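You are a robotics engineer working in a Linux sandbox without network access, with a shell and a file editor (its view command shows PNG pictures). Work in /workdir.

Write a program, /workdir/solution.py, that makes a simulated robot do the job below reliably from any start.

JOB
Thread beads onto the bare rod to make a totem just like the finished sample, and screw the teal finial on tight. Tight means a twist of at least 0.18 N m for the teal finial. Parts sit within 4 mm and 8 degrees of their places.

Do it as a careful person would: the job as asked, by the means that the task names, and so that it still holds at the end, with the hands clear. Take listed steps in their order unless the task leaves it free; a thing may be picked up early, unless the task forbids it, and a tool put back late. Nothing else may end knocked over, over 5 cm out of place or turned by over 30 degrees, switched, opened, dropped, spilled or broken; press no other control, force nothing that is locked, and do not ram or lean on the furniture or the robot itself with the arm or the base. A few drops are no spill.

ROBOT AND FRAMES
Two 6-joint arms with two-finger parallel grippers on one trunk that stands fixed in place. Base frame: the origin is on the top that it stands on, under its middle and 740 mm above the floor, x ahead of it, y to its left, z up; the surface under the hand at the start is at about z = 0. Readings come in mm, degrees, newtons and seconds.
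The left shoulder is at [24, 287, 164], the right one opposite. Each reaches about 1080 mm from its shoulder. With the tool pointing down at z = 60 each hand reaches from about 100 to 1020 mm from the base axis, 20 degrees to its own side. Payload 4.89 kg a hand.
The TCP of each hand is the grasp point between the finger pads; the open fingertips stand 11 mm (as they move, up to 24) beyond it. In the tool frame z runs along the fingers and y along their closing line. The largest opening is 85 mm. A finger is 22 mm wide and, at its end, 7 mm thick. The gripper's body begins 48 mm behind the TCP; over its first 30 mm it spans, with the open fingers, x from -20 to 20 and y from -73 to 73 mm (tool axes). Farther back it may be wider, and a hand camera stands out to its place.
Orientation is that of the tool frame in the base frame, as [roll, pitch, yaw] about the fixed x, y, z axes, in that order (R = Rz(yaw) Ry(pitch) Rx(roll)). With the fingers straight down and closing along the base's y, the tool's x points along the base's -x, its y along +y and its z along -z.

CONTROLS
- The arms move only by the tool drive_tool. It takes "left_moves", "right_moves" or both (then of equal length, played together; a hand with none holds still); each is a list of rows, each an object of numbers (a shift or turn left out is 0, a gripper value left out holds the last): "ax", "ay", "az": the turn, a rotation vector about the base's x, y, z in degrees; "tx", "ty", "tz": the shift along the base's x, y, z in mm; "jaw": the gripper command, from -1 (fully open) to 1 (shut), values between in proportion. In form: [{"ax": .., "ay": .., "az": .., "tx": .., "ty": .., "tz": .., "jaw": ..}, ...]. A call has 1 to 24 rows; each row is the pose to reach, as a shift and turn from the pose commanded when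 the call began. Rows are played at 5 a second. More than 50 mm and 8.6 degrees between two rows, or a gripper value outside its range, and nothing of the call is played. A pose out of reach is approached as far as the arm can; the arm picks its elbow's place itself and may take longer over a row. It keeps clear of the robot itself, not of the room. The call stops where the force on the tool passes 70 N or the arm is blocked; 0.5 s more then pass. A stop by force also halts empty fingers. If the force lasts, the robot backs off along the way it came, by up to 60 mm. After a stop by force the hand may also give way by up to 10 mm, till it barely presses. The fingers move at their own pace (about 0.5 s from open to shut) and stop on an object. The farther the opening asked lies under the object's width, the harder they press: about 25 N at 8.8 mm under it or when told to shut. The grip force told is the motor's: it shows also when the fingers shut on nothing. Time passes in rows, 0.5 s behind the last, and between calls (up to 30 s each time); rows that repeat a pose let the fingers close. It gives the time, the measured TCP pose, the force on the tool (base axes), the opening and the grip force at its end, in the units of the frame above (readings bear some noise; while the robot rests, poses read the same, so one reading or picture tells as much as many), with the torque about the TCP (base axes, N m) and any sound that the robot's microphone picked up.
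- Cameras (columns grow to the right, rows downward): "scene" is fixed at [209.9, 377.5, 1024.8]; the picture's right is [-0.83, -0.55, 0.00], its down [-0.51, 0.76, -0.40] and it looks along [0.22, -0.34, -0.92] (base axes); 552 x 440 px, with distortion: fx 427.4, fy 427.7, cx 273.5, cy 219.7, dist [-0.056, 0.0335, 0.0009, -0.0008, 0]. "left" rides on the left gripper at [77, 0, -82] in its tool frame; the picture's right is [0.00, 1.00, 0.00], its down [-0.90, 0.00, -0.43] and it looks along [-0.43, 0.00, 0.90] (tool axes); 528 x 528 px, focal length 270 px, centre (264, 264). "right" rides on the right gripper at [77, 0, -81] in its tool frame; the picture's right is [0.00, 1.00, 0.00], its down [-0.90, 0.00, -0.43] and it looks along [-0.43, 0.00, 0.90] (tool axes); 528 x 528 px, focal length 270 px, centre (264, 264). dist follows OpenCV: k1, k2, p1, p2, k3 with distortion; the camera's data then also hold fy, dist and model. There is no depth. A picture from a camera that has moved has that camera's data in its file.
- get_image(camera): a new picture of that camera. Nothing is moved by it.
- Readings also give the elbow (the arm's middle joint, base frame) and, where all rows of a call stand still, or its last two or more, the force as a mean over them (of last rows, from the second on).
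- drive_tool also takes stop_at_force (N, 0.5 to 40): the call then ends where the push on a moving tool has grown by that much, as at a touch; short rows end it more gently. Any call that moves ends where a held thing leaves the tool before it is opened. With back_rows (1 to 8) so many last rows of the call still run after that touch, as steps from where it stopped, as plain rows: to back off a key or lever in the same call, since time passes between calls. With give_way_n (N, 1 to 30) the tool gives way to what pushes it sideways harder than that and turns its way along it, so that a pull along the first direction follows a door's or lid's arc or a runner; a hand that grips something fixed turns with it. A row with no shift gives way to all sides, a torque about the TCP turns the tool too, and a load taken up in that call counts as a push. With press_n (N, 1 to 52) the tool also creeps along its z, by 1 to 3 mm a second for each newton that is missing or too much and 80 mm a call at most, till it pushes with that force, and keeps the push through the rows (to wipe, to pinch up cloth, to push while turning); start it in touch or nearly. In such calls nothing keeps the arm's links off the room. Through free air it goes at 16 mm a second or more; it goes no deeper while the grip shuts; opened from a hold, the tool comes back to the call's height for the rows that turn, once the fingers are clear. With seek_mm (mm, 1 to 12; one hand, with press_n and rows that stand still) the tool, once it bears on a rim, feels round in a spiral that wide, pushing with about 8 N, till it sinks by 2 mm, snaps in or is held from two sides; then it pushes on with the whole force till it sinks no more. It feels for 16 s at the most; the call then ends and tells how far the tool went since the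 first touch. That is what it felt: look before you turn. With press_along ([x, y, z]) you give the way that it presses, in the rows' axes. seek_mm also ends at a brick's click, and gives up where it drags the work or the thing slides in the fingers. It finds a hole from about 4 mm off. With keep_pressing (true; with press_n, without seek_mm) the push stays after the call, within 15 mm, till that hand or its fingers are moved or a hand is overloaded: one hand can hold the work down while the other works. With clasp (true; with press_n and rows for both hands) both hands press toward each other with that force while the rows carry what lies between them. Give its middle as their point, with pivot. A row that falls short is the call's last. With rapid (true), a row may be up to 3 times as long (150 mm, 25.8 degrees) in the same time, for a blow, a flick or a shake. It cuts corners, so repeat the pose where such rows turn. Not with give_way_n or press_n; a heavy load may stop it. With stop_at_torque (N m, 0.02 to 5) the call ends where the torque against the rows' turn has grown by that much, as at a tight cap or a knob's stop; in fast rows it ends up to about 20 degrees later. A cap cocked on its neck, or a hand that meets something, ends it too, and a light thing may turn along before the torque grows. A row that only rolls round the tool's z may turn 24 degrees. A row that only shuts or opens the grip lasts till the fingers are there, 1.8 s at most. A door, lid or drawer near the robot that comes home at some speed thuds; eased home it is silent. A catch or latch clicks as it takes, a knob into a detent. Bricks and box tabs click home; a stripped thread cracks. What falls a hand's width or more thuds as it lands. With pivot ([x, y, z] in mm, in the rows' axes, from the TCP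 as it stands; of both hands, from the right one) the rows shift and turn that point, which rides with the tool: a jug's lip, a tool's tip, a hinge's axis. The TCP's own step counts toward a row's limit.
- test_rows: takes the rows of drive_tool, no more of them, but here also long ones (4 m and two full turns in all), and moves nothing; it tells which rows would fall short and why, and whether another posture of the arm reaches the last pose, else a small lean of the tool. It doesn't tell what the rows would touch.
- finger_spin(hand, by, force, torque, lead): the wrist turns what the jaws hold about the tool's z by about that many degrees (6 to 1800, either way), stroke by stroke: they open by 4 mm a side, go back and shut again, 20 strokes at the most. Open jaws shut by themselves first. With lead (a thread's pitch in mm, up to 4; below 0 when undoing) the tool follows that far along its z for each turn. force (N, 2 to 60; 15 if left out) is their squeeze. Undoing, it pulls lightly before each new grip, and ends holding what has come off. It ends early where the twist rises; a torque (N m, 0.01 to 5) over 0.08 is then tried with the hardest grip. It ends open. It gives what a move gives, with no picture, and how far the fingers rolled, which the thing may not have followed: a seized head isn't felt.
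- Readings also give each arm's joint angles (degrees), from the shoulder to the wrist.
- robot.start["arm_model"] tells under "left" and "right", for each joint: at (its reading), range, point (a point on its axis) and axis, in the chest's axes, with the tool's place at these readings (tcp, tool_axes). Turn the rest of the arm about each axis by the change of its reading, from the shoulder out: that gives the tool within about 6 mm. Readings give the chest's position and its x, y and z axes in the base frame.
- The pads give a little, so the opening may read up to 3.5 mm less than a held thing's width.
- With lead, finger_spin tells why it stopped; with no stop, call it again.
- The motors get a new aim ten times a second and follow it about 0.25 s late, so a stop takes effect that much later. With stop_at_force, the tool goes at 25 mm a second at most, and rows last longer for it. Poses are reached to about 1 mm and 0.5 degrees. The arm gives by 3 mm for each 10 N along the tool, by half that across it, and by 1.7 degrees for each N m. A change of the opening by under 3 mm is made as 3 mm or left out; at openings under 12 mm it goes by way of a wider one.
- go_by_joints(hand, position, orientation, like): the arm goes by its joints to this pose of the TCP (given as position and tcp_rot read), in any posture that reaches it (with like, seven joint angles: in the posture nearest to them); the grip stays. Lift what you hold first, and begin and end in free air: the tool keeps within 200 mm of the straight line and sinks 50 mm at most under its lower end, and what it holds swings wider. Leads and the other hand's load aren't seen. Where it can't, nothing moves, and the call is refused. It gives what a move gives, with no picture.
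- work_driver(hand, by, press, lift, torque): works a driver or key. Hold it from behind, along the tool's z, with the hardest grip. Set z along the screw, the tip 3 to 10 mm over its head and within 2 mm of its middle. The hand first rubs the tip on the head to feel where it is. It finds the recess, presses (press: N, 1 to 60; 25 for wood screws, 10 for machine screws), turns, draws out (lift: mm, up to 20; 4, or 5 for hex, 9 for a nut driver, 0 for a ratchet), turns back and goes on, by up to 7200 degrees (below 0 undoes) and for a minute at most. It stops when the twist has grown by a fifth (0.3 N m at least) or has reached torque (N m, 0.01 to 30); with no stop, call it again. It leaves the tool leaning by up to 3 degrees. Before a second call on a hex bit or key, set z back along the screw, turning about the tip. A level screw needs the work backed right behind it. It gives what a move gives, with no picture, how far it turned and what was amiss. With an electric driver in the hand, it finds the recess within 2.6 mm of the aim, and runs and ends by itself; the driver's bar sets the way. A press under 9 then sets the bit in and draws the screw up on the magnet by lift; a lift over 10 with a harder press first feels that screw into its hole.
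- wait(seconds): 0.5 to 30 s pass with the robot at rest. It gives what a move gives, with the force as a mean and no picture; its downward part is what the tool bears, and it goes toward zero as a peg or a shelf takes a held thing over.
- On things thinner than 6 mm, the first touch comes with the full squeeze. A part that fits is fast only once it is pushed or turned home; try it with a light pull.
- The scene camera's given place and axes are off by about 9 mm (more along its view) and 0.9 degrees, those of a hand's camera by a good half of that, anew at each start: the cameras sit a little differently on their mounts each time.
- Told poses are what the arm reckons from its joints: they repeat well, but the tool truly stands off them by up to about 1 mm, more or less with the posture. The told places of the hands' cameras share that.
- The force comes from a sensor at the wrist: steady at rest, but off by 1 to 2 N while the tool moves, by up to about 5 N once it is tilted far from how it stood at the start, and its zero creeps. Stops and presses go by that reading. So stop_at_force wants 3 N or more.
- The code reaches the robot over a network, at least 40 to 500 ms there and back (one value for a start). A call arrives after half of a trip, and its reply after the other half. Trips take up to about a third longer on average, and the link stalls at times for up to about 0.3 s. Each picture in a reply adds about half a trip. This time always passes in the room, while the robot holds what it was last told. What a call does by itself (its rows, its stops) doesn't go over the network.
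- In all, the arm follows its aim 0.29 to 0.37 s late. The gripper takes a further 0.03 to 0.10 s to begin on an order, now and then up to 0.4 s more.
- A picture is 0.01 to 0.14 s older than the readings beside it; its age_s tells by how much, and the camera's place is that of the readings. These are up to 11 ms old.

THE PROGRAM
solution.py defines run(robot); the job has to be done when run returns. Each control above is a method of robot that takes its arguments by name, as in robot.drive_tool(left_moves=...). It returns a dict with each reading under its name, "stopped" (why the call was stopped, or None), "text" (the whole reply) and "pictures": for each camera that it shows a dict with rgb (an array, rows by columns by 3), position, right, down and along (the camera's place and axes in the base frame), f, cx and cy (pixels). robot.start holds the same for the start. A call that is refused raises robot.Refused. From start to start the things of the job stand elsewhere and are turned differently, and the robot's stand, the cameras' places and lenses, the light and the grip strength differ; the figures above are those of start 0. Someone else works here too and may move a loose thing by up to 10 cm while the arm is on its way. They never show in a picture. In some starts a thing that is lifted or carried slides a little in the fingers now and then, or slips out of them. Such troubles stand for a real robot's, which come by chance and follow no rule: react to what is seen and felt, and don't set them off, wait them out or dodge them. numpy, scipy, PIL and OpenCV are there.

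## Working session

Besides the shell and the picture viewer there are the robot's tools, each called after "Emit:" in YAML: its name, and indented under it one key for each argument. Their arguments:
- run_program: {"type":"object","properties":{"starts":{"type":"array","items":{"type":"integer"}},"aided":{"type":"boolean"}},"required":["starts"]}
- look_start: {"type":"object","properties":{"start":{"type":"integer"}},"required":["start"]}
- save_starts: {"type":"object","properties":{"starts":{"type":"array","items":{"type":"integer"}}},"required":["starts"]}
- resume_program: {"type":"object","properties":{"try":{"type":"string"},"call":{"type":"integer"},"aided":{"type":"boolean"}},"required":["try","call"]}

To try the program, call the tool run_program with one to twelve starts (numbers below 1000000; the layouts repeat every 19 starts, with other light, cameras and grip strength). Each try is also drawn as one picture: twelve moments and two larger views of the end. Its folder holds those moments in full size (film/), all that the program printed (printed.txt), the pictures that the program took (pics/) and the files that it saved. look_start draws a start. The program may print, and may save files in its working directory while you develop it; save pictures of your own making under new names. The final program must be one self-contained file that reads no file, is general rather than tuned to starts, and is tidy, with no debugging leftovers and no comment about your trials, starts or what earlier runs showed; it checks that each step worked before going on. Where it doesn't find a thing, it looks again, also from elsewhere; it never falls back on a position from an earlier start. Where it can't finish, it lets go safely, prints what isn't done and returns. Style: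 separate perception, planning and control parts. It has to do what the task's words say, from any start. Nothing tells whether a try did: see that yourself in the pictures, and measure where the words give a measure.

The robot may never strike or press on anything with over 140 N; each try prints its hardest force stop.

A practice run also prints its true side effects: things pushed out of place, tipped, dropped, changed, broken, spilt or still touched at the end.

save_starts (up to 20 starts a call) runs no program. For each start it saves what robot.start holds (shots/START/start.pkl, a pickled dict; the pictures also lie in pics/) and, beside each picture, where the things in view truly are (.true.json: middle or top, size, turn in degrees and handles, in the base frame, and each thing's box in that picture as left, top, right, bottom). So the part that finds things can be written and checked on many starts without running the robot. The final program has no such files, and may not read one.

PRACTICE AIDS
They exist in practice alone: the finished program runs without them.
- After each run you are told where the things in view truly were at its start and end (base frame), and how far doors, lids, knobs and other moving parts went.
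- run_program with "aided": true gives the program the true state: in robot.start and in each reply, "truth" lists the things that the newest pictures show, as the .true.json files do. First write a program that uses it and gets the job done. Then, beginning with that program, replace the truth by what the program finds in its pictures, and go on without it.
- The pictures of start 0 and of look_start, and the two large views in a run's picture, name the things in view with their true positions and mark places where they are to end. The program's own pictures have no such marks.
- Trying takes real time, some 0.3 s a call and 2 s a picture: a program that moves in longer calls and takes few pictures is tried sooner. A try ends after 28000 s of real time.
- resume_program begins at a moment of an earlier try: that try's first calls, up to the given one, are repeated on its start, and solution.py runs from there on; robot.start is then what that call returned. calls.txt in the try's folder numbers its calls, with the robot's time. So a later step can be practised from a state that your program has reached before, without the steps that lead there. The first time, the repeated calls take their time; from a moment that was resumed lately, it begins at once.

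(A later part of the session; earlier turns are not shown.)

```bash
cd /workdir && cat src/e_job.py
```

```text
class Job:
    """The steps of the job; each checks its result and raises Trouble if that is not right."""
    TRIES = 6
    PITCH = 1.25
    TIGHT = 0.18
    FIRM = 0.33  # well over TIGHT, since the finial also rubs on the top bead
    TWIST_PER_GRIP = 0.013  # what the pads pass on before they slip, in N m for each newton

    def __init__(self, robot):
        self.robot = robot
        self.hands = Hands(robot)
        self.scene = Scene()
        self.planner = Planner(robot.start, self.scene, self.hands.joints)
        self.calibrations = {}
        self.finds = []
        self.pattern = ()
        self.surveys = 0
        self.working = None
        self.finial_tight = False

    def do(self):
        self.get_ready()
        self.persist(self.read_sample)
        for kind in self.pattern[:-1]:
            self.persist(self.thread_bead, kind)
        self.persist(self.screw_on_finial)
        self.check_totem()
        self.park()

    def persist(self, step, *arguments):
        """Repeats a step that fails, each time with empty hands and after a new look at the table."""
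        for attempt in range(self.TRIES):
            try:
                if attempt or not self.surveys:
                    self.clear_hands()
                    self.survey()
                return step(*arguments)
            except Trouble as trouble:
                print(f"Trouble: {trouble}.")
        raise Trouble("a step failed again and again")

    def undone(self):
        if not self.pattern:
            return "the sample was not read, and no bead is threaded"
        beads = [f"{colour} {shape.name}" for colour, shape in self.pattern[len(self.scene.stack):-1]]
        missing = [f"not threaded: {', '.join(beads)}"] * bool(beads) + ["the finial is not tight"] * (not self.finial_tight)
        return "; ".join(missing) or "the totem was not confirmed to match the sample"

    # ---- moving about

    def get_ready(self):
        for side in SIDES:
            self.hands.shift(side, (SURVEY_HEIGHT + 20 - self.hands.aim[side].place[2]) * UP)
        for side in SIDES:
            self.working = side
            self.park()
            self.planner.resting = dict(self.hands.joints)

    def go(self, side, goal, opening=None):
        """Takes a hand to a pose by a clear route, with the other one parked."""
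        held, arm = self.hands.held[side], self.planner.arms[side]
        opening = self.hands.opening[side] if opening is None else opening
        corners = self.planner.route(side, goal, opening if held is None else 2 * held.shape.radius, held)
        if self.working != side:
            self.park()
        self.working, self.hands.opening[side] = side, opening
        poses = []
        for start, end in zip(corners, corners[1:]):
            poses += [arm.pose(joints) for joints in (*self.planner.leg(side, start, end, 42.0)[1:], end)]
        self.hands.play(side, poses[:-2] + [goal] * 3)

    def go_to_first(self, choices, what):
        """Goes to the first (side, pose, opening, ...) that has a route, and gives that choice."""
        for choice in itertools.islice(choices, 8):
            try:
                self.go(*choice[:3])
                return choice
            except NoRoute:
                continue
        raise NoRoute(f"no clear way to {what}")

    def park(self):
        if self.working is not None:
            self.go(self.working, self.planner.rest_pose(self.working))
            self.working = None

    def clear_hands(self):
        for side in SIDES:
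            if self.hands.held[side] is not None:
                self.put_down(side)

    # ---- looking

    def snap(self, side):
        view = View(self.robot.get_image(camera=side)["pictures"][side], self.hands.pose(side), self.hands.gap(side))
        return view.correct(self.calibrations[side]) if side in self.calibrations else view

    def look_at(self, target, distance, slant, earlier=()):
        """A view of a point, from another direction than any earlier views of it."""
        unlike = [target - view.eye for view in earlier]
        choices = [(side, pose, FULL_OPENING) for side, pose in self.planner.viewpoints(target, distance, slant, unlike)]
        return self.snap(self.go_to_first(choices, "a place to look from")[0])

    def survey(self):
        """Looks over the whole table with both hands and finds everything on it."""
        self.surveys += 1
        views, scene = [], self.scene
        for side in sorted(SIDES, key=lambda side: side != self.working):
            own = []
            for pose in self.planner.survey_poses(side, self.surveys - 1):
                with suppress(NoRoute):
                    self.go(side, pose, FULL_OPENING)
                    own.append(self.snap(side))
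            if side not in self.calibrations:
                self.calibrations[side] = calibrate(own)
            views += [view.correct(self.calibrations[side]) for view in own]
        scene.board = find_board(views)
        scene.foot = find_foot(views, BOARD_SIZE[2], lambda points: scene.board.level(points) > 0)
        scene.sample = find_foot(views, BLOCK_HEIGHT, lambda points: np.linalg.norm(points - scene.foot.centre, axis=-1) > 130)
        scene.heaps, self.finds = find_loose_things(views, scene)
        scene.loose = name_parts(self.finds, self.pattern[len(scene.stack):])

    def readings_of(self, foot, earlier):
        """The likely readings of a totem from three heights; the views are added to the earlier ones."""
        views = [self.look_at(foot.at_height(height), 235.0, 84.0, earlier[i::3]) for i, height in enumerate((75, 160, 250))]
        earlier += views
        readings = read_totem(views, foot)
        return [kinds for score, kinds in readings if score > readings[0][0] - 4]

    def read_sample(self):
        """Takes as the pattern a reading of the sample for which all parts lie on the table."""
        views = []
        for _ in range(2):
            for kinds in self.readings_of(self.scene.sample, views):
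                parts = name_parts(self.finds, kinds)
                if kinds and kinds[-1][1] is FINIAL and not Counter(kinds) - Counter(part.kind for part in parts):
                    self.pattern, self.scene.loose = kinds, parts
                    print("The sample, from the bottom up:", ", ".join(f"{c} {shape.name}" for c, shape in kinds))
                    return
        raise Trouble("the parts that were found do not make up the sample")

    def is_on_stack(self, kind, side=None):
        """Whether a part sits on top of the stack: as the given hand sees it, else from up to two other places."""
        expected, views = standing(*kind, self.scene.foot.centre, self.scene.stack_top[2]), []
        for attempt in range(3 if side else 2):
            views.append(self.snap(side) if side and not attempt else self.look_at(expected.centre, 170.0, 55.0, views))
            seen = seen_again(expected, views[-1])
            if seen is not None and np.linalg.norm(seen.centre - expected.centre) < 4.5:
                return True
        return False

    def check_totem(self):
        views = []
        if not any(self.pattern in self.readings_of(self.scene.foot, views) for _ in range(3)):
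            raise Trouble("the totem does not look like the sample")

    # ---- picking up and putting down

    def lying_about(self, kind):
        return next((part for part in self.scene.loose if part.kind == kind), None)

    def fetch(self, kind):
        """Gets a part into a hand, held so that it can go onto the rod, and tells which hand."""
        for _ in range(4):
            part = self.lying_about(kind)
            if part is None:
                raise Trouble(f"the {kind[0]} {kind[1].name} is not to be seen")
            with suppress(NoRoute):
                return self.pick(part, self.planner.threading_grasps(part))
            self.make_way(part)
        raise Trouble(f"the {part.name} cannot be gripped for the rod")

    def make_way(self, part):
        """Moves a part to a free spot or, if it is hemmed in, a neighbour that the totem needs too."""
        movable = [other for other in self.scene.loose
                   if other.kind in self.pattern and np.linalg.norm(other.centre - part.centre) < 110]
        for other in sorted(movable, key=lambda other: np.linalg.norm(other.centre - part.centre)):
            try:
                side = self.pick(other, self.planner.shifting_grasps(other))
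            except NoRoute:
                continue
            return self.put_down(side)
        raise Trouble(f"there is no room to grip the {part.name}")

    def pick(self, part, grasps):
        """Picks a part up by the first of the grasps that can be reached, and tells with which hand."""
        hands = self.hands
        choices = ((grasp.side, grasp.pose.shifted(HOVER * UP), grasp.opening, grasp) for grasp in grasps)
        side, hover, _, grasp = self.go_to_first(choices, f"the {part.name}")
        self.planner.tried.append(grasp.pose)
        seen = seen_again(part, self.snap(side))
        if seen is None or np.linalg.norm(seen.centre - part.centre) > 4.5:
            raise Trouble(f"the {part.name} is not where it was seen")
        swing = shortest_turn(part.axis, seen.axis)
        pose = Pose(seen.centre + swing @ (grasp.pose.place - part.centre), swing @ grasp.pose.frame)
        hands.line(side, pose.shifted(32 * UP))
        touched = hands.line(side, pose, step=4, settle=1, stop_at_force=6)
        blocked = touched and hands.aim[side].place[2] > pose.place[2] + 3
        if not blocked:
            hands.set_opening(side, 0)
        if blocked or not hands.holds(side, part.shape):
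            gap = hands.gap(side)
            hands.set_opening(side, grasp.opening)
            hands.line(side, hover, step=15)
            raise Trouble(f"the fingers met something on the way to the {part.name}" if blocked
                          else f"the fingers shut to {gap:.0f} mm at the {part.name}")
        hands.held[side] = grasp.held.carried_by(pose).relative_to(hands.pose(side))
        hands.held[side].centre[1] = 0.0
        self.scene.loose.remove(part)
        hands.line(side, pose.shifted(12 * UP), step=6)
        hands.line(side, hover, step=25)
        return side

    def has_slid(self, side):
        """Looks at a held part, and takes its new place in the fingers if that has clearly changed."""
        held = self.hands.held[side]
        seen, agreement = fit_held(held, self.snap(side))
        seen.centre[1] = 0.0
        slid = np.linalg.norm(seen.centre - held.centre) > 2.5 or angle_between(seen.axis, held.axis) > 7
        if slid and agreement > 0.72:
            self.hands.held[side] = seen
            return True
        return False

    def carry(self, side, deliveries, rise, what):
        """Brings a held part to some height over the best of its delivery poses."""
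        for _ in range(4):
            choices = ((side, pose.shifted(rise * UP), 0.0) for pose in deliveries(side, self.hands.held[side]))
            self.go_to_first(choices, what)
            if not self.has_slid(side):
                break

    def lower(self, side, level):
        """Lowers a held part until it bears on something; gives how far over a level that is, or None."""
        hands = self.hands
        for above, step, force in ((6.0, 10.0, 8.0), (-7.0, 1.0, 4.0)):
            way = hands.load(side).bottom - level - above
            if way > 0 and hands.shift(side, -way * UP, step=step, settle=1, stop_at_force=force):
                return hands.load(side).bottom - level
        return None

    def release(self, side, shape):
        self.hands.set_opening(side, 2 * shape.radius + GRIP_SLACK)
        self.hands.shift(side, -BACK_OFF * self.hands.aim[side].frame[:, 2], step=16, settle=2)

    def put_down(self, side):
        """Sets the held part down on a free spot."""
        self.carry(side, self.planner.set_downs, HOVER, "a free spot")
        height = self.lower(side, BOARD_SIZE[2])
        if height is None or height > 9:
            self.hands.shift(side, HOVER * UP, step=15)
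            raise Trouble("the board was not felt at its height")
        part = come_to_rest(self.hands.load(side), self.scene.board)
        self.release(side, part.shape)
        seen = seen_again(part, self.snap(side))
        self.scene.loose.append(seen or part)
        if seen is None:
            raise Trouble(f"the {part.name} is not where it was put")

    # ---- at the rod

    def carry_to_rod(self, side):
        self.carry(side, self.planner.seatings, self.scene.rod_tip[2] + ABOVE_ROD - self.scene.stack_top[2], "the rod")

    @contextmanager
    def working_on_rod(self, side):
        """If a step on the rod fails, takes the hand off it: up with the part, or backward without."""
        over, shape = self.hands.aim[side], self.hands.held[side].shape
        try:
            yield
        except Trouble:
            with suppress(Slipped):
                if self.hands.held[side] is not None:
                    rise = over.place[2] + 10 - self.hands.aim[side].place[2]
                    self.hands.shift(side, rise * UP, step=8, stop_at_force=25)
            if self.hands.held[side] is None:
                self.release(side, shape)
            raise

    def find_hole(self, side):
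        """Lowers a held part over the rod's tip, feeling for the hole if the tip is in the way."""
        hands = self.hands

        def sunk():
            return self.scene.rod_tip[2] - hands.load(side).at_height(0)[2]

        if hands.shift(side, (sunk() - 5.5) * UP, step=1.2, settle=2, stop_at_force=4):
            hands.press_down(side, 8)
        if sunk() < 3.5:
            hands.press_down(side, 8, seek_mm=5)
        if sunk() < 3.5:
            raise Trouble(f"the hole of the {hands.held[side].name} did not find the rod")

    def thread_bead(self, kind):
        """Threads a bead, unless it is gone from the table and is seen on the stack already."""
        if self.lying_about(kind) is not None or not self.is_on_stack(kind):
            side = self.fetch(kind)
            self.carry_to_rod(side)
            with self.working_on_rod(side):
                self.find_hole(side)
                self.seat_bead(side)
            self.release(side, kind[1])
            if not self.is_on_stack(kind, side):
                raise Trouble(f"the {kind[0]} {kind[1].name} is not seen on the stack")
        self.scene.stack.append(kind)

    def seat_bead(self, side):
        """Slides a bead down the rod until the stack bears it."""
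        for _ in range(4):
            height = self.lower(side, self.scene.stack_top[2])
            if height is not None and height < 3.5:
                return
            if not self.has_slid(side):
                if height is None:
                    raise Trouble("the stack was not felt at its height")
                self.hands.press_down(side, 10, give_way_n=2)
        raise Trouble("a bead sticks on the rod")

    def screw_on_finial(self):
        hands = self.hands
        side = self.fetch(self.pattern[-1])
        self.carry_to_rod(side)
        held = hands.held[side]
        if np.hypot(*held.at_height(0)[:2]) > 3 or angle_between(held.axis, -UP) > 4:
            raise Trouble("the finial sits askew in the fingers")
        with self.working_on_rod(side):
            self.find_hole(side)
            if self.lower(side, self.scene.rod_tip[2] - 8) is None:
                raise Trouble("the finial did not meet the thread")
            self.spin_down(side)
        twist = self.tighten(side)
        self.scene.stack.append(self.pattern[-1])
        self.scene.foot.centre[:2] = hands.pose(side).place[:2]
        self.release(side, FINIAL)
        self.finial_tight = twist > 1.25 * self.TIGHT
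        print(f"The finial took a twist of {twist:.2f} N m.")

    def spin_down(self, side):
        """Runs the finial down its thread until it bears on the top bead."""
        hands = self.hands
        stiff = any(hands.spin(side, 720, force=20, torque=0.25, lead=self.PITCH) for _ in range(7))
        hands.set_opening(side, 0)
        self.has_slid(side)
        if not stiff or hands.load(side).at_height(0)[2] > self.scene.stack_top[2] + 4.5:
            hands.spin(side, -1800, force=30, lead=-self.PITCH)
            hands.set_opening(side, 0)
            raise Trouble("the finial did not run down its thread")

    def tighten(self, side):
        """Turns the finial on in small steps until it is hard on its seat; gives the greatest twist that it held."""
        hands, best = self.hands, 0.0
        for _ in range(2):
            hands.set_opening(side, 2 * FINIAL.radius + GRIP_SLACK)
            unwound = self.planner.arms[side].pose(hands.joints[side] * [1, 1, 1, 1, 1, 0])
            hands.swivel(side, turn_between(hands.aim[side].frame, unwound.frame)[2])
            zero = np.mean([hands.twist(side), hands.twist(side)])
            hands.set_opening(side, 0)
            goal = np.clip(self.TWIST_PER_GRIP * hands.grip(side), 1.4 * self.TIGHT, self.FIRM)
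            for _ in range(30):
                hands.swivel(side, -5.0)
                best = max(best, abs(hands.twist(side) - zero))
                if best > goal:
                    return best
        return best


def run(robot):
    job = Job(robot)
    try:
        job.do()
    except (Trouble, robot.Refused) as trouble:
        print(f"Stopped: {trouble}.")
        for step in (job.clear_hands, job.park):
            with suppress(Trouble, robot.Refused):
                step()
        print(f"Not done: {job.undone()}.")
    else:
        print("The totem matches the sample." if job.finial_tight else f"Not done: {job.undone()}.")
```

```bash
cd /workdir && cat src/c_plan.py
```

```text
# =====================================================================================
# Planning: kinematics, clearance, grasps and routes
# =====================================================================================

GRIP_SLACK = 13.0
HOVER = 60.0
ABOVE_ROD = 7.0
BACK_OFF = 65.0
TALLEST = 365.0
THREADING_LEANS = (39, 44, 48, -52, -57)
STANDING_LEANS = (25, 0, 12, 39, 44, 48, -20, -40, -52, -57, -61)
CROSSWISE_LEANS = (90, 78, 105, 118, -78, -90, -105, -120)
# Where the left hand looks at the table from, as x, y, heading and lean; the right hand mirrors it.
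SURVEY = ((400, 400, 0, -12), (440, 380, 80, -15), (480, 200, 20, -30), (400, 30, 0, -12),
          (330, 130, -20, -28), (370, 230, -85, -12), (360, 220, 0, 12))
SURVEY_SHIFTS = ((0, 0, 0, 0), (-25, 30, 15, 0), (25, -20, -12, -5))
SURVEY_HEIGHT = 430.0


def tool_frames(axis, forward, lean):
    """Tool frames that come down on an axis, leaning toward forward with the camera underneath."""
    angle = np.radians(np.asarray(lean, dtype=float))[..., None]
    z = -axis * np.cos(angle) + forward * np.sin(angle)
    x = -forward * np.cos(angle) - axis * np.sin(angle)
    return np.stack([x, np.cross(z, x), z], axis=-1)


def segment_distance(points, start, end):
    """Distances from n sets of points to n line segments."""
    along = (end - start)[:, None]
    offset = points - start[:, None]
    share = np.clip(np.sum(offset * along, axis=-1) / np.sum(along * along, axis=-1), 0, 1)
    return np.linalg.norm(offset - share[..., None] * along, axis=-1)


def cylinder_distance(points, cylinders):
    """The signed distance from points to the nearest of the cylinders (start, end, radius)."""
    flat = points.reshape(-1, 3).astype(np.float32)
    nearest = np.full(len(flat), 1e3, dtype=np.float32)
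    for start, end, radius in cylinders:
        near = np.flatnonzero(flat[:, 2] < max(start[2], end[2]) + radius + 110)
        offset = flat[near] - np.float32((start + end) / 2)
        along = offset @ np.float32(unit(end - start))
        side = np.sqrt(np.maximum(np.einsum("ij,ij->i", offset, offset) - along ** 2, 0)) - radius
        cap = np.abs(along) - np.float32(np.linalg.norm(end - start) / 2)
        distance = np.hypot(np.maximum(side, 0), np.maximum(cap, 0)) + np.minimum(np.maximum(side, cap), 0)
        nearest[near] = np.minimum(nearest[near], distance)
    return nearest.reshape(points.shape[:-1])


def cylinder_round(part, margin):
    return part.at_height(0), part.at_height(part.shape.height), part.shape.radius + margin


class NoRoute(Trouble):
    """No clear way to a pose was found."""


class Arm:
    """Closed-form kinematics of one six-joint arm in its elbow-up posture."""
    UPPER, FORE, WRIST, TOOL = 425.0, 392.0, 100.0, 242.0
    UPPER_OFFSET, FORE_OFFSET, WRIST_OFFSET = 138.0, 7.0, 134.0
    MOVING = [0, 1, 3, 4, 5, 6]

    def __init__(self, model, chest):
        self.base = np.array(model["point"][0]) + chest
        self.mirror = np.sign(model["axis"][0][2])
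        self.limits = np.array(model["range"])[self.MOVING] + [6.0, -6.0]
        self.limits[4] = 24.0, 156.0

    def skeleton(self, joints):
        """The arm's joint centres, its TCP and its tool frame, for n sets of joint angles."""
        q = np.radians(joints).T[..., None]
        out = heading(self.mirror * joints[:, 0])
        inward = self.mirror * np.cross(UP, out)

        def raised(angle):
            return out * np.sin(angle) + UP * np.cos(angle)

        shoulder = self.base + self.UPPER_OFFSET * inward
        upper_end = shoulder + self.UPPER * raised(q[1])
        elbow = upper_end - (self.UPPER_OFFSET - self.FORE_OFFSET) * inward
        fore_end = elbow + self.FORE * raised(q[1] + q[2])
        bend = fore_end + (self.WRIST_OFFSET - self.FORE_OFFSET) * inward
        link = raised(np.pi / 2 + q[1] + q[2] - q[3])
        wrist = bend + self.WRIST * link
        z = raised(np.pi + q[1] + q[2] - q[3]) * np.sin(q[4]) + inward * np.cos(q[4])
        x = -link * np.cos(q[5]) - self.mirror * np.cross(z, link) * np.sin(q[5])
        return dict(shoulder=shoulder, upper_end=upper_end, elbow=elbow, fore_end=fore_end, bend=bend,
                    wrist=wrist, tcp=wrist + self.TOOL * z, frame=np.stack([x, np.cross(z, x), z], axis=-1))

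    def pose(self, joints):
        bones = self.skeleton(joints[None])
        return Pose(bones["tcp"][0], bones["frame"][0])

    def solve(self, places, frames):
        """Joint angles for n poses, and which of them lie well within reach."""
        x, z = frames[..., 0], frames[..., 2]
        wrist = places - self.TOOL * z - self.base
        offset = self.WRIST_OFFSET / np.hypot(wrist[:, 0], wrist[:, 1])
        bearing = np.degrees(np.arctan2(wrist[:, 1], wrist[:, 0]) - self.mirror * np.arcsin(np.minimum(offset, 1)))
        out = heading(bearing)
        left = np.cross(UP, out)
        link = unit(np.cross(z, left) + 1e-9)
        reach = wrist - self.WRIST * link
        radial, rise = np.sum(reach * out, axis=1), reach[:, 2]
        bent = (radial ** 2 + rise ** 2 - self.UPPER ** 2 - self.FORE ** 2) / (2 * self.UPPER * self.FORE)
        elbow = np.arccos(np.clip(bent, -1, 1))
        lift = np.arctan2(radial, rise) - np.arctan2(self.FORE * np.sin(elbow), self.UPPER + self.FORE * np.cos(elbow))
        pitch = np.pi / 2 + lift + elbow - np.arctan2(np.sum(link * out, axis=1), link[:, 2])
        swing = np.arccos(np.clip(self.mirror * np.sum(z * left, axis=1), -1, 1))
        roll = self.mirror * np.arctan2(np.sum(np.cross(x, link) * z, axis=1), -np.sum(link * x, axis=1))
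        joints = np.column_stack([self.mirror * bearing, np.degrees([lift, elbow, pitch, swing, roll]).T])
        joints[:, 3] = (joints[:, 3] + 76) % 360 - 76
        inside = np.all((joints >= self.limits[:, 0]) & (joints <= self.limits[:, 1]), axis=1)
        return joints, inside & (offset < 0.75) & (bent < 0.94)

    def links(self, bones):
        """The links from the base to the wrist as (starts, ends, radius)."""
        base = np.broadcast_to(self.base, bones["tcp"].shape)
        inward = unit(bones["shoulder"] - base)
        return [(base * [1, 1, 0], base, 75.0),
                (base, bones["shoulder"] + 20 * inward, 64.0),
                (bones["shoulder"], bones["upper_end"], 56.0),
                (bones["upper_end"] + 20 * inward, bones["elbow"], 60.0),
                (bones["elbow"], bones["fore_end"], 42.0),
                (bones["fore_end"] - 28 * inward, bones["bend"], 43.0),
                (bones["bend"] - 28 * unit(bones["wrist"] - bones["bend"]), bones["wrist"], 43.0)]


@dataclass(eq=False)
class Grasp:
    """Where a hand shuts on a part, and how the part then lies in the tool frame."""
    side: str
    pose: Pose
    held: Part
    opening: float
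    merit: float


class Planner:
    """Chooses poses and routes that keep clear of the scene and of the robot itself."""
    MAST = [(np.array([-160.0, 0, 95]), np.array([76.0, 0, 95]), 30.0),
            (np.array([0.0, 0, 0]), np.array([0.0, 0, 100]), 52.0),
            (np.array([0.0, 0, 100]), np.array([-160.0, 0, 850]), 28.0)]
    LINK_MARGIN = 10.0
    SELF_MARGIN = 16.0
    TRAVEL_MARGIN = 14.0
    MOST_CHECKS = 1200

    def __init__(self, start, scene, joints):
        self.arms = {side: Arm(start["arm_model"][side], start["chest position"]) for side in SIDES}
        self.scene = scene
        self.joints = joints
        self.resting = joints
        self.tried = []
        self.random = np.random.default_rng(0)

    def rest_pose(self, side):
        outward = -self.arms[side].mirror
        return Pose(np.array([380.0, outward * 430, 470]), tool_frames(UP, heading(-outward * 15), 0))

    # ---- clearance

    def things(self, without=None):
        """What stands on the table, as cylinders."""
        scene = self.scene
        if scene.heaps is None:
            return [(np.array([530.0, y, 0]), np.array([530.0, y, TALLEST]), 290.0) for y in range(-400, 401, 200)]
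        foot, sample = scene.foot, scene.sample.centre * [1, 1, 0]
        cylinders = [(foot.at_height(0), foot.at_height(20), FOOT.radius + 2),
                     (foot.at_height(0), foot.at_height(27), 48.0),
                     (foot.at_height(0), foot.at_height(FOOT.height), 36.0),
                     (foot.at_height(0), scene.rod_tip, ROD_RADIUS),
                     (sample, sample + 70 * UP, 102.0),
                     (sample, sample + TALLEST * UP, 38.0)]
        cylinders += [cylinder_round(bead, 1.0) for bead in scene.threaded()]
        cylinders += [cylinder_round(part, 2.5) for part in scene.loose if part is not without]
        return cylinders + self.MAST

    def other_arm(self, side):
        """The other arm in its resting place, as cylinders."""
        other = SIDES[1 - SIDES.index(side)]
        arm = self.arms[other]
        bones = arm.skeleton(self.resting[other][None])
        links = arm.links(bones) + [(bones["wrist"], bones["tcp"], 50.0)]
        cylinders = [(a[0] - r * unit(b[0] - a[0]), b[0] + r * unit(b[0] - a[0]), r + 20) for a, b, r in links]
        z = bones["frame"][0, :, 2]
        return cylinders + [(bones["tcp"][0] - 130 * z, bones["tcp"][0] + 40 * z, 115.0)]

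    def clearance(self, side, joints, opening, held=None, without=None):
        """Spare room to the ground and to everything else, for n sets of joint angles."""
        arm = self.arms[side]
        bones = arm.skeleton(joints)
        outline, keep = hand_outline(opening)
        if held is not None:
            surface = held.surface(8)
            outline, keep = np.concatenate([outline, surface]), np.append(keep, np.zeros(len(surface)))
        hand = bones["tcp"][:, None] + outline @ bones["frame"].transpose(0, 2, 1)
        links = arm.links(bones)
        own = [segment_distance(hand, a, b) - keep - r for a, b, r in links[:3] + links[4:5]]
        points, keeps = [hand], [keep]
        for (a, b, radius), count in zip(links[2:], (9, 4, 13, 6, 5)):
            points.append(a[:, None] + np.linspace(0, 1, count)[:, None] * (b - a)[:, None])
            keeps.append(np.full(count, radius + self.LINK_MARGIN))
        wrist = np.concatenate(points[-2:], axis=1)
        own += [segment_distance(wrist, a, b) - links[-1][2] - r for a, b, r in links[:3]]
        points, keep = np.concatenate(points, axis=1), np.concatenate(keeps)
        room = cylinder_distance(points, self.things(without) + self.other_arm(side)) - keep
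        if self.scene.heaps is not None:
            wall = self.scene.sample.centre[0] + 75 - points[..., 0]
            room = np.minimum(room, np.minimum(wall, self.scene.heaps.distance(points)) - keep)
        ground = points[..., 2] if self.scene.board is None else self.scene.board.distance(points)
        own_room = np.concatenate(own, axis=1).min(axis=1) - self.SELF_MARGIN
        return (ground - keep).min(axis=1), np.minimum(room.min(axis=1), own_room)

    def sweep(self, side, places, frames, shifts, opening, without=None):
        """For n poses, each visited at the given shifts: its joints and its least room (or -inf)."""
        arm, count = self.arms[side], len(places)
        room, first = np.full(count, np.inf), None
        for shift in shifts:
            joints, reached = arm.solve(places + shift, frames)
            first = joints if first is None else first
            room[~reached | (np.abs(joints[:, 5] - first[:, 5]) > 90)] = -np.inf
            alive = np.flatnonzero(room >= 0)
            if len(alive):
                ground, things = self.clearance(side, joints[alive], opening, without=without)
                room[alive] = np.minimum(room[alive], np.where((ground >= 0) & (things >= 0), things, -np.inf))
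        return first, room

    def strain(self, side, joints):
        """A cost for long joint travel and for awkward postures."""
        travel = np.abs(joints - self.joints[side]) @ [1.0, 1.0, 0.5, 0.4, 0.6, 0.5]
        awkward = (np.maximum(np.abs(joints[:, 4] - 90) - 35, 0) + np.maximum(joints[:, 2] - 135, 0)
                   + np.maximum(60 - joints[:, 2], 0) + 0.3 * np.maximum(np.abs(joints[:, 5]) - 140, 0)
                   + 0.7 * np.maximum(joints[:, 0] - 35, 0))
        return travel / 110 + awkward / 6

    # ---- routes

    def leg(self, side, start, end, step):
        """Joint angles from start to end, spaced so that the hand moves about one step each time."""
        probe = self.arms[side].skeleton(np.linspace(start, end, 9))
        length = np.linalg.norm(np.diff(probe["tcp"], axis=0), axis=1).max() * 8
        angle = np.linalg.norm(turn_between(probe["frame"][:-1], probe["frame"][1:]), axis=1).max() * 8
        return np.linspace(start, end, int(np.ceil(max(length / step, angle / (step * 0.175), 1))) + 1)

    def route(self, side, goal, opening, held=None, without=None):
        """The corners, as joint angles, of a clear route from where the arm is to a pose."""
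        arm, start = self.arms[side], self.joints[side]
        end = arm.solve(goal.place[None], goal.frame[None])[0][0]

        def room(joints):
            return np.minimum(*self.clearance(side, joints, opening, held, without))

        def is_clear(a, b):
            steps = self.leg(side, nodes[a], nodes[b], 12.0)
            gained = np.arange(len(steps)) * 3.0 - 1
            needed = np.minimum(np.minimum(spare[a] + gained, spare[b] + gained[::-1]), self.TRAVEL_MARGIN)
            return all(np.all(room(steps[some]) >= needed[some]) for some in (np.s_[len(steps) // 8::5], np.s_[:]))

        nodes = np.concatenate([[start, end], self.stopovers(side, start), self.stopovers(side, end),
                                self.hubs(side, start, end)])
        spare = room(nodes)
        usable = np.flatnonzero((spare > self.TRAVEL_MARGIN) | (np.arange(len(nodes)) < 2))
        nodes, spare = nodes[usable], spare[usable]
        lengths = self.travel(side, nodes)
        queue, came_from = [(0.0, lengths[0, 1], 0, 1)], {0: None}
        queue += [(lengths[0, b] + 1.5 * lengths[b, 1], lengths[0, b], 0, b) for b in range(2, len(nodes))]
        heapq.heapify(queue)
        checks = 0
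        while queue and 1 not in came_from and checks < self.MOST_CHECKS:
            _, cost, a, b = heapq.heappop(queue)
            if b in came_from:
                continue
            checks += 1
            if is_clear(a, b):
                came_from[b] = a
                for c in set(range(len(nodes))) - set(came_from):
                    onward = cost + lengths[b, c]
                    heapq.heappush(queue, (0.0 if c == 1 else onward + 1.5 * lengths[c, 1], onward, b, c))
        if 1 not in came_from:
            raise NoRoute(f"no clear route for the {side} hand")
        corners = [1]
        while corners[-1] != 0:
            corners.append(came_from[corners[-1]])
        return nodes[corners[::-1]]

    def stopovers(self, side, joints):
        """Joint angles for poses above and behind a given one."""
        arm = self.arms[side]
        pose = arm.pose(joints)
        back = -pose.frame[:, 2] * [1, 1, 0]
        back = unit(back) if np.linalg.norm(back) > 0.2 else unit((arm.base - pose.place) * [1, 1, 0])
        rises = [rise for rise in (40, 110, 220, 330, 420) if pose.place[2] + rise < 520]
        shifts = [60 * back, 120 * back + 30 * UP] + [rise * UP + away * back for rise in rises for away in (0, 80)]
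        places = pose.place + np.array(shifts)
        found, reached = arm.solve(places, np.broadcast_to(pose.frame, (len(places), 3, 3)))
        return found[reached]

    def hubs(self, side, start, end):
        """Scattered postures with the hand high up and pointing roughly down."""
        low, high = np.minimum(start, end), np.maximum(start, end)
        joints = self.random.uniform([low[0] - 15, -40, 45, 0, min(low[4], 70), low[5] - 10],
                                     [high[0] + 15, 30, 125, 0, max(high[4], 110), high[5] + 10], (600, 6))
        joints[:, 3] = joints[:, 1] + joints[:, 2] + self.random.uniform(-45, 45, len(joints))
        limits = self.arms[side].limits
        joints = np.clip(joints, limits[:, 0], limits[:, 1])
        height = self.arms[side].skeleton(joints)["tcp"][:, 2]
        return joints[(height > 330) & (height < 560)][:120]

    def travel(self, side, joints):
        """For all pairs of postures, a measure of the way between them."""
        bones = self.arms[side].skeleton(joints)
        shift = np.linalg.norm(bones["tcp"][:, None] - bones["tcp"], axis=-1)
        return 60 + np.hypot(shift, np.linalg.norm((joints[:, None] - joints) * [4, 4, 3, 3, 4, 4], axis=-1))

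    # ---- places to look from

    def survey_poses(self, side, number):
        """Poses that together see the whole table; they differ from one survey to the next."""
        outward = -self.arms[side].mirror
        stations = np.add(SURVEY, SURVEY_SHIFTS[number % len(SURVEY_SHIFTS)])
        return [Pose(np.array([x, outward * y, SURVEY_HEIGHT]), tool_frames(UP, heading(outward * yaw), lean))
                for x, y, yaw, lean in stations.astype(float)]

    def viewpoints(self, target, distance, slant, unlike=()):
        """Hands and poses, best first, whose camera sees a point at a slant from the vertical."""
        yaws, scales, steeper = grid(np.arange(-180, 180, 10), (0.8, 1.0, 1.3), (0, 10, 20, 32)).T
        sight = tool_frames(UP, heading(yaws), slant - steeper)[..., 2]
        frames = tool_frames(UP, heading(yaws), slant - steeper - 18)
        eyes = target - sight * (distance * scales)[:, None]
        places = eyes - frames @ LENS
        line = target + (eyes - target)[:, None] * np.linspace(0.2, 1, 30)[:, None]
        blockers = [cylinder for cylinder in self.things() if cylinder_distance(target[None], [cylinder])[0] > 8]
        hidden = np.maximum(25 - cylinder_distance(line, blockers).min(axis=1), 0)
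        cost = 8 * np.abs(scales - 1) + steeper / 3 + hidden / 3
        for direction in unlike:
            cost += np.maximum(35 - angle_between(sight, direction), 0) / 5
        found = []
        for side in SIDES:
            joints, reached = self.arms[side].solve(places, frames)
            rows = np.flatnonzero(reached)
            room = np.minimum(*self.clearance(side, joints[rows], FULL_OPENING))
            total = cost[rows] + self.strain(side, joints[rows])
            found += [(total[i], side, Pose(places[row], frames[row]))
                      for i, row in enumerate(rows) if room[i] > self.TRAVEL_MARGIN + 6]
        return [choice[1:] for choice in sorted(found, key=lambda choice: choice[0])[:8]]

    # ---- grasps

    def threading_grasps(self, part):
        """Grasps, best first, in which a part can go straight onto the rod."""
        return self.grasps_for(part, (0,) if part.shape is FINIAL else THREADING_LEANS, self.seatings)

    def shifting_grasps(self, part):
        """Grasps, best first, in which a part can be stood upright on a free spot, or else laid down there."""
        for leans in (STANDING_LEANS, CROSSWISE_LEANS):
            yield from self.grasps_for(part, leans, self.set_downs)

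    def grasps_for(self, part, leans, deliveries):
        verdicts = {}
        for grasp in self.grasps(part, leans):
            hold = grasp.side, *np.round(grasp.held.axis, 1), *np.round(grasp.held.centre / 2)
            if hold not in verdicts:
                verdicts[hold] = any(deliveries(grasp.side, grasp.held, part))
            if verdicts[hold]:
                yield grasp

    def grasps(self, part, leans):
        """Clear grasps of a loose part at the given leans from its axis; the first lean is preferred."""
        found = []
        for sign in (1, -1) if part.shape.reversible else (1,):
            facing = replace(part, axis=sign * part.axis)
            first, second = cross_axes(facing.axis)
            around, lean = grid(np.arange(0, 360, 10), leans).T
            forward = heading(around)[:, :1] * first + heading(around)[:, 1:2] * second
            frames = tool_frames(facing.axis, forward, lean)
            usable = (frames[:, 2, 2] < -0.42) & (np.abs(frames[:, 2, 1]) < (0.55 if part.tilt < 45 else 0.2))
            if usable.any():
                found += self.placed_grasps(part, facing, frames[usable], np.abs(lean[usable] - leans[0]) / 12)
        return sorted(found, key=lambda grasp: -grasp.merit)

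    def placed_grasps(self, part, facing, frames, cost):
        """Sets the pads as far over the part as the ground and its underside allow."""
        width = 2 * part.shape.radius
        tip = fingertip(width)
        across, depth, raised = grid(np.arange(-8, 8.1, 1), np.arange(2.5, 11, 0.5), (0, 3.5)).T
        offsets = np.column_stack([across, np.zeros_like(across), tip - depth])
        flanks = np.outer((-1, 1), (width / 2, width / 2 + 7 + GRIP_SLACK / 4)).ravel()
        corners = grid((-PAD_HALF_WIDTH, 0, PAD_HALF_WIDTH), flanks, (tip,))
        places = facing.at_height(part.shape.grip_height + raised[:, None]) - offsets @ frames.transpose(0, 2, 1)
        tips = places[:, :, None] + (corners @ frames.transpose(0, 2, 1))[:, None]
        free = ((self.scene.board.distance(tips).min(axis=-1) > 1.3)
                & (((tips - facing.at_height(0)) @ facing.axis).min(axis=-1) > 1.2))
        cover = np.minimum(PAD_HALF_WIDTH - np.abs(across), depth) - 3 * raised
        best = np.argmax(np.where(free, cover + 0.05 * (depth - np.abs(across)), -np.inf), axis=1)
        rows = np.flatnonzero(free[np.arange(len(frames)), best])
        places, frames = places[rows, best[rows]], frames[rows]
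        worth = np.minimum(cover[best[rows]], 7) - cost[rows] - 6 * np.abs(frames[:, 2, 1])
        for pose in self.tried:
            alike = np.sum(frames * pose.frame, axis=(1, 2)) > 2.8
            worth -= 8 * (alike & (np.linalg.norm(places - pose.place, axis=1) < 20))
        found = []
        for side, slack in itertools.product(SIDES, (GRIP_SLACK, GRIP_SLACK / 2)):
            if len(rows) == 0 or (slack < GRIP_SLACK and sum(grasp.side == side for grasp in found) > 5):
                continue
            rises = np.outer((0, 12, 28, HOVER), UP)
            joints, room = self.sweep(side, places, frames, rises, width + slack, without=part)
            merit = worth + np.minimum(room, 14) / 2.5 - self.strain(side, joints) - 4 * (slack < GRIP_SLACK)
            for i in np.flatnonzero(room >= 0):
                pose = Pose(places[i], frames[i])
                found.append(Grasp(side, pose, facing.relative_to(pose), width + slack, merit[i]))
        return found

    # ---- places to bring a held part to

    def deliveries(self, side, held, tilt, support, rises, without):
        """Clear tool poses, best first, that rest a held part on a point, at a tilt from upright."""
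        lean = np.degrees(np.arctan2(-held.axis[0], -held.axis[2]))
        frames = tool_frames(UP, heading(np.arange(-180.0, 180.0, 10.0)), lean - np.sign(lean) * tilt)
        resting = held.carried_by(Pose(np.zeros(3), frames[0]))
        places = support + (resting.centre[2] - resting.bottom) * UP - frames @ held.centre
        width = 2 * held.shape.radius
        away = -frames[:, :, 2]
        _, room = self.sweep(side, places, frames, [BACK_OFF * away * share for share in (0, 0.3, 0.6, 1)],
                             width + GRIP_SLACK, without)
        alive = np.flatnonzero(room >= 0)
        if len(alive) == 0:
            return []
        places, frames = places[alive], frames[alive]
        joints, room = self.sweep(side, places, frames, np.outer(rises[::-1], UP), width, without)
        low_joints = self.arms[side].solve(places, frames)[0]
        spare = self.clearance(side, self.arms[side].solve(places + 14 * UP, frames)[0], width, without=without)[1]
        merit = np.minimum(spare, 6) - (self.strain(side, joints) + self.strain(side, low_joints))
        return [Pose(places[i], frames[i]) for i in np.argsort(-merit) if room[i] >= 0]

    def seatings(self, side, held, without=None):
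        """Tool poses with a held bead down on the stack, reached along the rod from over its tip."""
        seat = self.scene.stack_top
        travel = self.scene.rod_tip[2] + ABOVE_ROD + 15 - seat[2]
        rises = np.linspace(0, travel, int(travel // 22) + 2)
        return self.deliveries(side, held, 0.0, seat, rises, without)

    def set_downs(self, side, held, without=None):
        """Tool poses with a held part standing on a free spot; if held crosswise, lying so that it can be stood up."""
        tilt = held.shape.lying_tilt if angle_between(held.axis, -UP) > 70 else 0.0
        for spot in self.free_spots(self.arms[side].pose(self.joints[side]).place * [1, 1, 0], without):
            poses = self.deliveries(side, held, tilt, spot, np.array([0, 25, HOVER]), without)
            handy = (pose for pose in poses if not tilt or len(self.grasps(held.carried_by(pose), STANDING_LEANS)) > 3)
            yield from itertools.islice(handy, 2)

    def free_spots(self, near, without):
        """Roomy places on the board, best first."""
        board = self.scene.board
        local = grid(np.arange(-120, 121, 20), np.arange(-330, 331, 20), (0,))
        spots = local @ turn(board.yaw * UP).T + np.append(board.centre, BOARD_SIZE[2])
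        room = np.minimum(cylinder_distance(spots + 5 * UP, self.things(without)), self.scene.heaps.distance(spots))
        tall = [np.linalg.norm(spots - foot.centre, axis=1) for foot in (self.scene.foot, self.scene.sample)]
        cramped = [np.linalg.norm((spots - arm.base)[:, :2], axis=1) for arm in self.arms.values()]
        merit = (np.minimum(room, 90) + 0.3 * np.minimum(np.minimum(*tall), 220)
                 + 0.3 * np.minimum(np.minimum(*cramped), 380) - 0.08 * np.linalg.norm(spots - near, axis=1))
        chosen = []
        for i in np.argsort(-merit):
            if room[i] > 40 and all(np.linalg.norm(spots[i] - spot) > 70 for spot in chosen):
                chosen.append(spots[i])
        return chosen[:5]
```

```bash
cd /workdir && ls; ls tries 2>/dev/null | tail -30; cat log_tail.py; cat fin_tail4.py; cat build.py ed.py
```

```text
__pycache__
aided_tail.py
all.txt
build.py
calib_test.py
crops.py
data_tail.py
ed.py
fake.py
fin_tail.py
fin_tail2.py
fin_tail3.py
fin_tail4.py
final.py
lib0.py
log_tail.py
meas.py
pdev.py
pics
runs
sheet.py
shots
solution.py
src
start0
t1.py
t10.py
t11.py
t12.py
t13.py
t14.py
t15.py
t16.py
t17.py
t18.py
t19.py
t2.py
t20.py
t3.py
t4.py
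t5.py
t6.py
t7.py
t8.py
t9.py
t_cov.py
t_dry.py
t_kin.py
t_outline.py
t_plan.py
tmp
import pickle,time,functools,builtins,io
LOG=io.StringIO()
def print(*a,**k): builtins.print(*a,**k,file=LOG)
class Spy:
    """dev wrapper: logs truth (aided) and stores pictures"""
    def __init__(s,robot):
        s.robot=robot; s.start=robot.start; s.Refused=robot.Refused; s.T={t['name']:t for t in robot.start.get('truth',[])}; s.shots=[]; s.trace=[]; s.n=0; s.last=None
    def __getattr__(s,name):
        f=getattr(s.robot,name)
        def call(**kw):
            r=f(**kw); s.n+=1
            for t in r.get('truth',[]) or []: s.T[t['name']]=t
            if name=='get_image': s.shots.append(dict(cam=kw['camera'],reply=r,last=s.last,n=s.n,tag=TAG[-1][0],name=TAG[-1][1],T=dict(s.T)))
            else:
                s.last={k:v for k,v in r.items() if k not in('pictures','truth')}
                s.trace.append((s.n,name,kw,s.last,TAG[-1]))
                h=[l for l in r['text'].split('\n') if l.startswith('heard')]
                st=r['stopped']
                if h or (st and 'stop_at_force' not in kw) or 'press_n' in kw or name=='finger_spin':
                    side='left' if 'left_moves' in kw or kw.get('hand')=='left' else 'right'
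                    print('      [%d %s]'%(s.n,name),{k:v for k,v in kw.items() if 'moves' not in k and k!='press_along'},str(st)[:170],h,r[side+'_position'])
            return r
        return call
TAG=[('','')]
def true_of(job,name):
    t=job.robot.T.get(name+' bead') or job.robot.T.get(name)
    return t
def wrap(name,after=None,label=None):
    f=getattr(Job,name)
    @functools.wraps(f)
    def g(self,*a):
        TAG.append((name,label(self,*a) if label else TAG[-1][1]))
        try: r=f(self,*a)
        finally: TAG.pop()
        if after: after(self,r,*a)
        return r
    setattr(Job,name,g)
def r1(x): return np.round(x,1).tolist()
def stamp(j): return '[%d t=%.0f]'%(j.robot.n,j.hands.reading['time_s'])
def a_survey(j,r):
    sc=j.scene; T=j.robot.T; print(stamp(j),'survey',len(sc.loose),'foot',r1(sc.foot.centre[:2]),T.get('totem foot',{}).get('centre'),[(p.name,r1(p.centre),round(p.tilt)) for p in sc.loose if p.tilt>0 or not true_of(j,p.name) and T or T and np.linalg.norm(p.centre-true_of(j,p.name)['centre'])>3])
def a_pick(j,side,part,grasps):
    h=j.hands.held[side]; print(stamp(j),'picked',part.name,side,'lean %.0f'%np.degrees(np.arctan2(-h.axis[0],-h.axis[2])),'held',r1(h.centre),'gap',j.hands.gap(side),'grip',j.hands.reading[side+'_grasp_force'])
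_fit_held=fit_held; LASTFIT=[]
def fit_held(held,view):
    r=_fit_held(held,view); LASTFIT[:]=[held,r[0],r[1],view]; return r
def a_slid(j,r,side):
    held,seen,ag,view=LASTFIT; t=true_of(j,held.name); w=[p.carried_by(view.tool) for p in (held,seen)]
    print('    in hand: diff',r1(seen.centre-held.centre),'%.0f deg'%angle_between(seen.axis,held.axis),'agree %.2f'%ag,'SLID' if r else '',*(('| prior err',r1(w[0].centre-t['centre']),'fit err',r1(w[1].centre-t['centre']),'tilt',t['tilt']) if t else ()))
def a_lower(j,r,side,level): print('    lower ->',r if r is None else round(r,1),'F',j.hands.reading[side+'_ft_force'])
def a_on(j,r,kind,side=None):
    t=true_of(j,kind[0]+' '+kind[1].name); print(stamp(j),'on stack',kind[0],kind[1].name,r,*((t['centre'],t['tilt']) if t else ()))
wrap('survey',a_survey); wrap('pick',a_pick,lambda j,p,g:p.name); wrap('has_slid',a_slid,lambda j,s:j.hands.held[s].name); wrap('lower',a_lower); wrap('is_on_stack',a_on,lambda j,k,s=None:k[0]+' '+k[1].name)
wrap('put_down',lambda j,r,s:print(stamp(j),'put down',r1(j.scene.loose[-1].centre),true_of(j,j.scene.loose[-1].name)),lambda j,s:j.hands.held[s].name); wrap('read_sample'); wrap('check_totem')
_look=Job.look_at
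def look_at(j,*a):
    v=_look(j,*a); print('    look from',r1(v.eye),'at',r1(a[0])); return v
Job.look_at=look_at
_read=read_totem
def read_totem(views,foot):
    r=_read(views,foot); print('    read',[(round(s),len(k)) for s,k in r]); return r
_twist=Hands.twist
def twist(h,side):
    r=_twist(h,side); print('%.2f'%r,end=' '); return r
Hands.twist=twist
_run=run
def run(robot):
    spy=Spy(robot)
    try: _run(spy)
    finally:
        print('calls',spy.n,'time',spy.last and spy.last['time_s']); pickle.dump(spy.shots,open('shots.pkl','wb')); open('log.txt','w').write(LOG.getvalue()); pickle.dump(spy.trace,open('trace.pkl','wb'))
        L=LOG.getvalue().split('\n')
        for l in L:
            if any(w in l for w in('Trouble','Stopped','Not done','SLID','heard','matches','False','took a twist','calls')): builtins.print(l.strip()[-150:])
        builtins.print('seeks',sum('seek_mm' in l for l in L),'presses',sum('give_way' in l for l in L))
def run(robot):
    H=Hands(robot); h='right'; H.opening[h]=45; log=[]
    def rep():
        R=[robot.wait(seconds=0.5) for _ in range(3)]; r=robot.get_image(camera=h); T={t['name']:t for t in r['truth']}
        print('%.0f/%.0f:%.2f,%.1f'%(H.reading[h+'_tcp_rot'][2],T['teal finial']['yaw'],np.mean([x[h+'_wrist_torque'][2] for x in R]),np.mean([x[h+'_finger_gap'] for x in R])),*[l for l in H.reading['text'].split('\n') if l.startswith('heard')],end=' ')
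    H.set_opening(h,45); p=H.aim[h]; H.line(h,Pose(p.place,turn(np.clip(H.joints[h][5]+100,-175,175)*UP)@p.frame),settle=2); print(H.joints[h],p.place)
    H.set_opening(h,0); rep()
    for d in STEPS:
        p=H.aim[h]; H.play(h,[Pose(p.place,turn(-d*UP)@p.frame)]*2); rep()
    H.set_opening(h,45); rep()
STEPS=[15]*5+[3]*40
import sys
parts=[open(f'src/{n}.py').read().strip('\n') for n in ('a_base','b_perception','c_plan','d_hands','e_job')]
text='\n\n\n'.join(parts)+'\n'
open('final.py','w').write(text)
open('solution.py','w').write(text+(''.join('\n\n'+open(f).read() for f in sys.argv[1:])))
A,B,C,D,J=['src/%s.py'%n for n in ('a_base','b_perception','c_plan','d_hands','e_job')]
def sub(f,a,b):
    s=open(f).read(); assert s.count(a)==1,(f,a,s.count(a)); open(f,'w').write(s.replace(a,b))
```

```bash
cd /workdir && ls runs | tail -30; d=$(ls -d runs/*start41* | tail -1); echo $d; ls $d; tail -25 $d/log.txt | cut -c1-700; sed -n 338,362p $d/calls.txt | cut -c1-200
```

```text
006_start4
007_start23
007_start31
008_start23
009_start23
010_start23
011_start19
011_start21
011_start22
011_start26
011_start27
011_start29
011_start30
011_start37
012_start19
012_start26
013_start19
013_start23
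014_start23
015_start21
015_start26
015_start27
015_start29
016_start39
016_start41
016_start43
016_start47
016_start49
016_start52
016_start56
runs/016_start41
calls.txt
film
film.png
log.txt
pics
printed.txt
shots.pkl
solution.py
trace.pkl
    lower -> -0.2 F [1.0, -1.4, -0.5]
[300 t=708] on stack yellow disc True [321.0, 3.0, 261.0] 0
[308 t=728] picked red ring right lean 39 held [7.6, 0.0, 18.6] gap 40.0 grip 22.7
    in hand: diff [0.8, 0.0, -0.6] 0 deg agree 1.00  | prior err [0.9, 0.4, 1.0] fit err [0.4, -0.4, 1.0] tilt 0
    lower -> 0.4 F [0.6, -0.1, 0.3]
[318 t=750] on stack red ring True [320.0, 2.0, 276.0] 0
[325 t=766] picked teal finial right lean 44 held [-7.7, 0.0, 10.7] gap 32.9 grip 23.3
    in hand: diff [-1.1, 0.0, 1.1] 4 deg agree 0.67  | prior err [0.1, -1.2, 1.4] fit err [0.6, 0.3, 1.3] tilt 1
    lower -> 1.1 F [0.3, 0.0, 0.2]
[334 t=785] put down [495.2, 138.0, 35.5] {'name': 'teal finial', 'centre': [494.0, 134.0, 36.0], 'size': [33.0, 33.0, 47.0], 'yaw': -91.0, 'tilt': 0, 'foot_top_z': [12.0, 59.0]}
[342 t=805] picked teal finial left lean 0 held [-0.4, 0.0, 5.3] gap 32.5 grip 22.4
    in hand: diff [0.0, 0.0, -0.1] 0 deg agree 0.45  | prior err [0.4, 0.0, -0.4] fit err [0.4, 0.0, -0.3] tilt 0
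    lower -> -0.0 F [0.1, 0.7, -0.3]
      [348 finger_spin] {'hand': 'left', 'by': 720, 'force': 20, 'torque': 0.25, 'lead': 1.25} None [] [321.7, 2.6, 315.6]
      [349 finger_spin] {'hand': 'left', 'by': 720, 'force': 20, 'torque': 0.25, 'lead': 1.25} None [] [322.0, 2.8, 312.6]
      [350 finger_spin] {'hand': 'left', 'by': 720, 'force': 20, 'torque': 0.25, 'lead': 1.25} None [] [322.0, 3.1, 309.5]
      [351 finger_spin] {'hand': 'left', 'by': 720, 'force': 20, 'torque': 0.25, 'lead': 1.25} the twist at the wrist rose to the torque asked for [] [322.1, 3.1, 309.7]
    in hand: diff [0.8, 0.0, -2.4] 0 deg agree 0.48  | prior err [0.8, -0.4, -1.4] fit err [1.1, 0.4, 1.0] tilt 0
0.03 0.02 0.14 0.14 0.16 0.16 0.15 0.15 0.14 0.14 0.15 0.14 0.09 0.16 0.08 0.10 0.13 0.17 0.10 0.14 0.10 0.07 0.05 0.11 0.13 0.16 0.15 0.18 0.13 0.11 0.09 0.11 -0.01 0.00 0.11 0.11 0.13 0.11 0.16 0.08 0.08 0.09 0.13 0.11 0.14 0.15 0.11 0.08 0.08 0.09 0.09 0.11 0.11 0.13 0.14 0.10 0.06 0.06 0.10 0.12 0.11 0.15 0.11 0.09 The finial took a twist of 0.16 N m.
    look from [535.2, 115.7, 111.3] at [322.5, 2.8, 87.0]
    look from [535.4, 116.1, 196.2] at [322.5, 2.8, 172.0]
    look from [534.8, 115.6, 285.9] at [322.5, 2.8, 262.0]
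    read [(71, 13), (70, 13), (68, 13), (68, 12), (66, 12)]
Not done: the finial is not tight.
calls 621 time 1371.2
338 797.6 s drive_tool
339 800.4 s drive_tool
340 802.0 s drive_tool
341 803.4 s drive_tool
342 804.7 s drive_tool
343 808.9 s drive_tool
344 809.1 s get_image
345 813.0 s drive_tool
346 815.1 s drive_tool
347 816.4 s wait
348 869.6 s finger_spin
349 924.4 s finger_spin
350 979.2 s finger_spin
351 993.8 s finger_spin
352 996.0 s drive_tool
353 996.3 s get_image
354 998.2 s drive_tool
355 1001.2 s drive_tool
356 1002.6 s wait
357 1003.9 s wait
358 1005.2 s wait
359 1006.5 s wait
360 1007.9 s wait
361 1009.1 s wait
362 1010.7 s drive_tool
```

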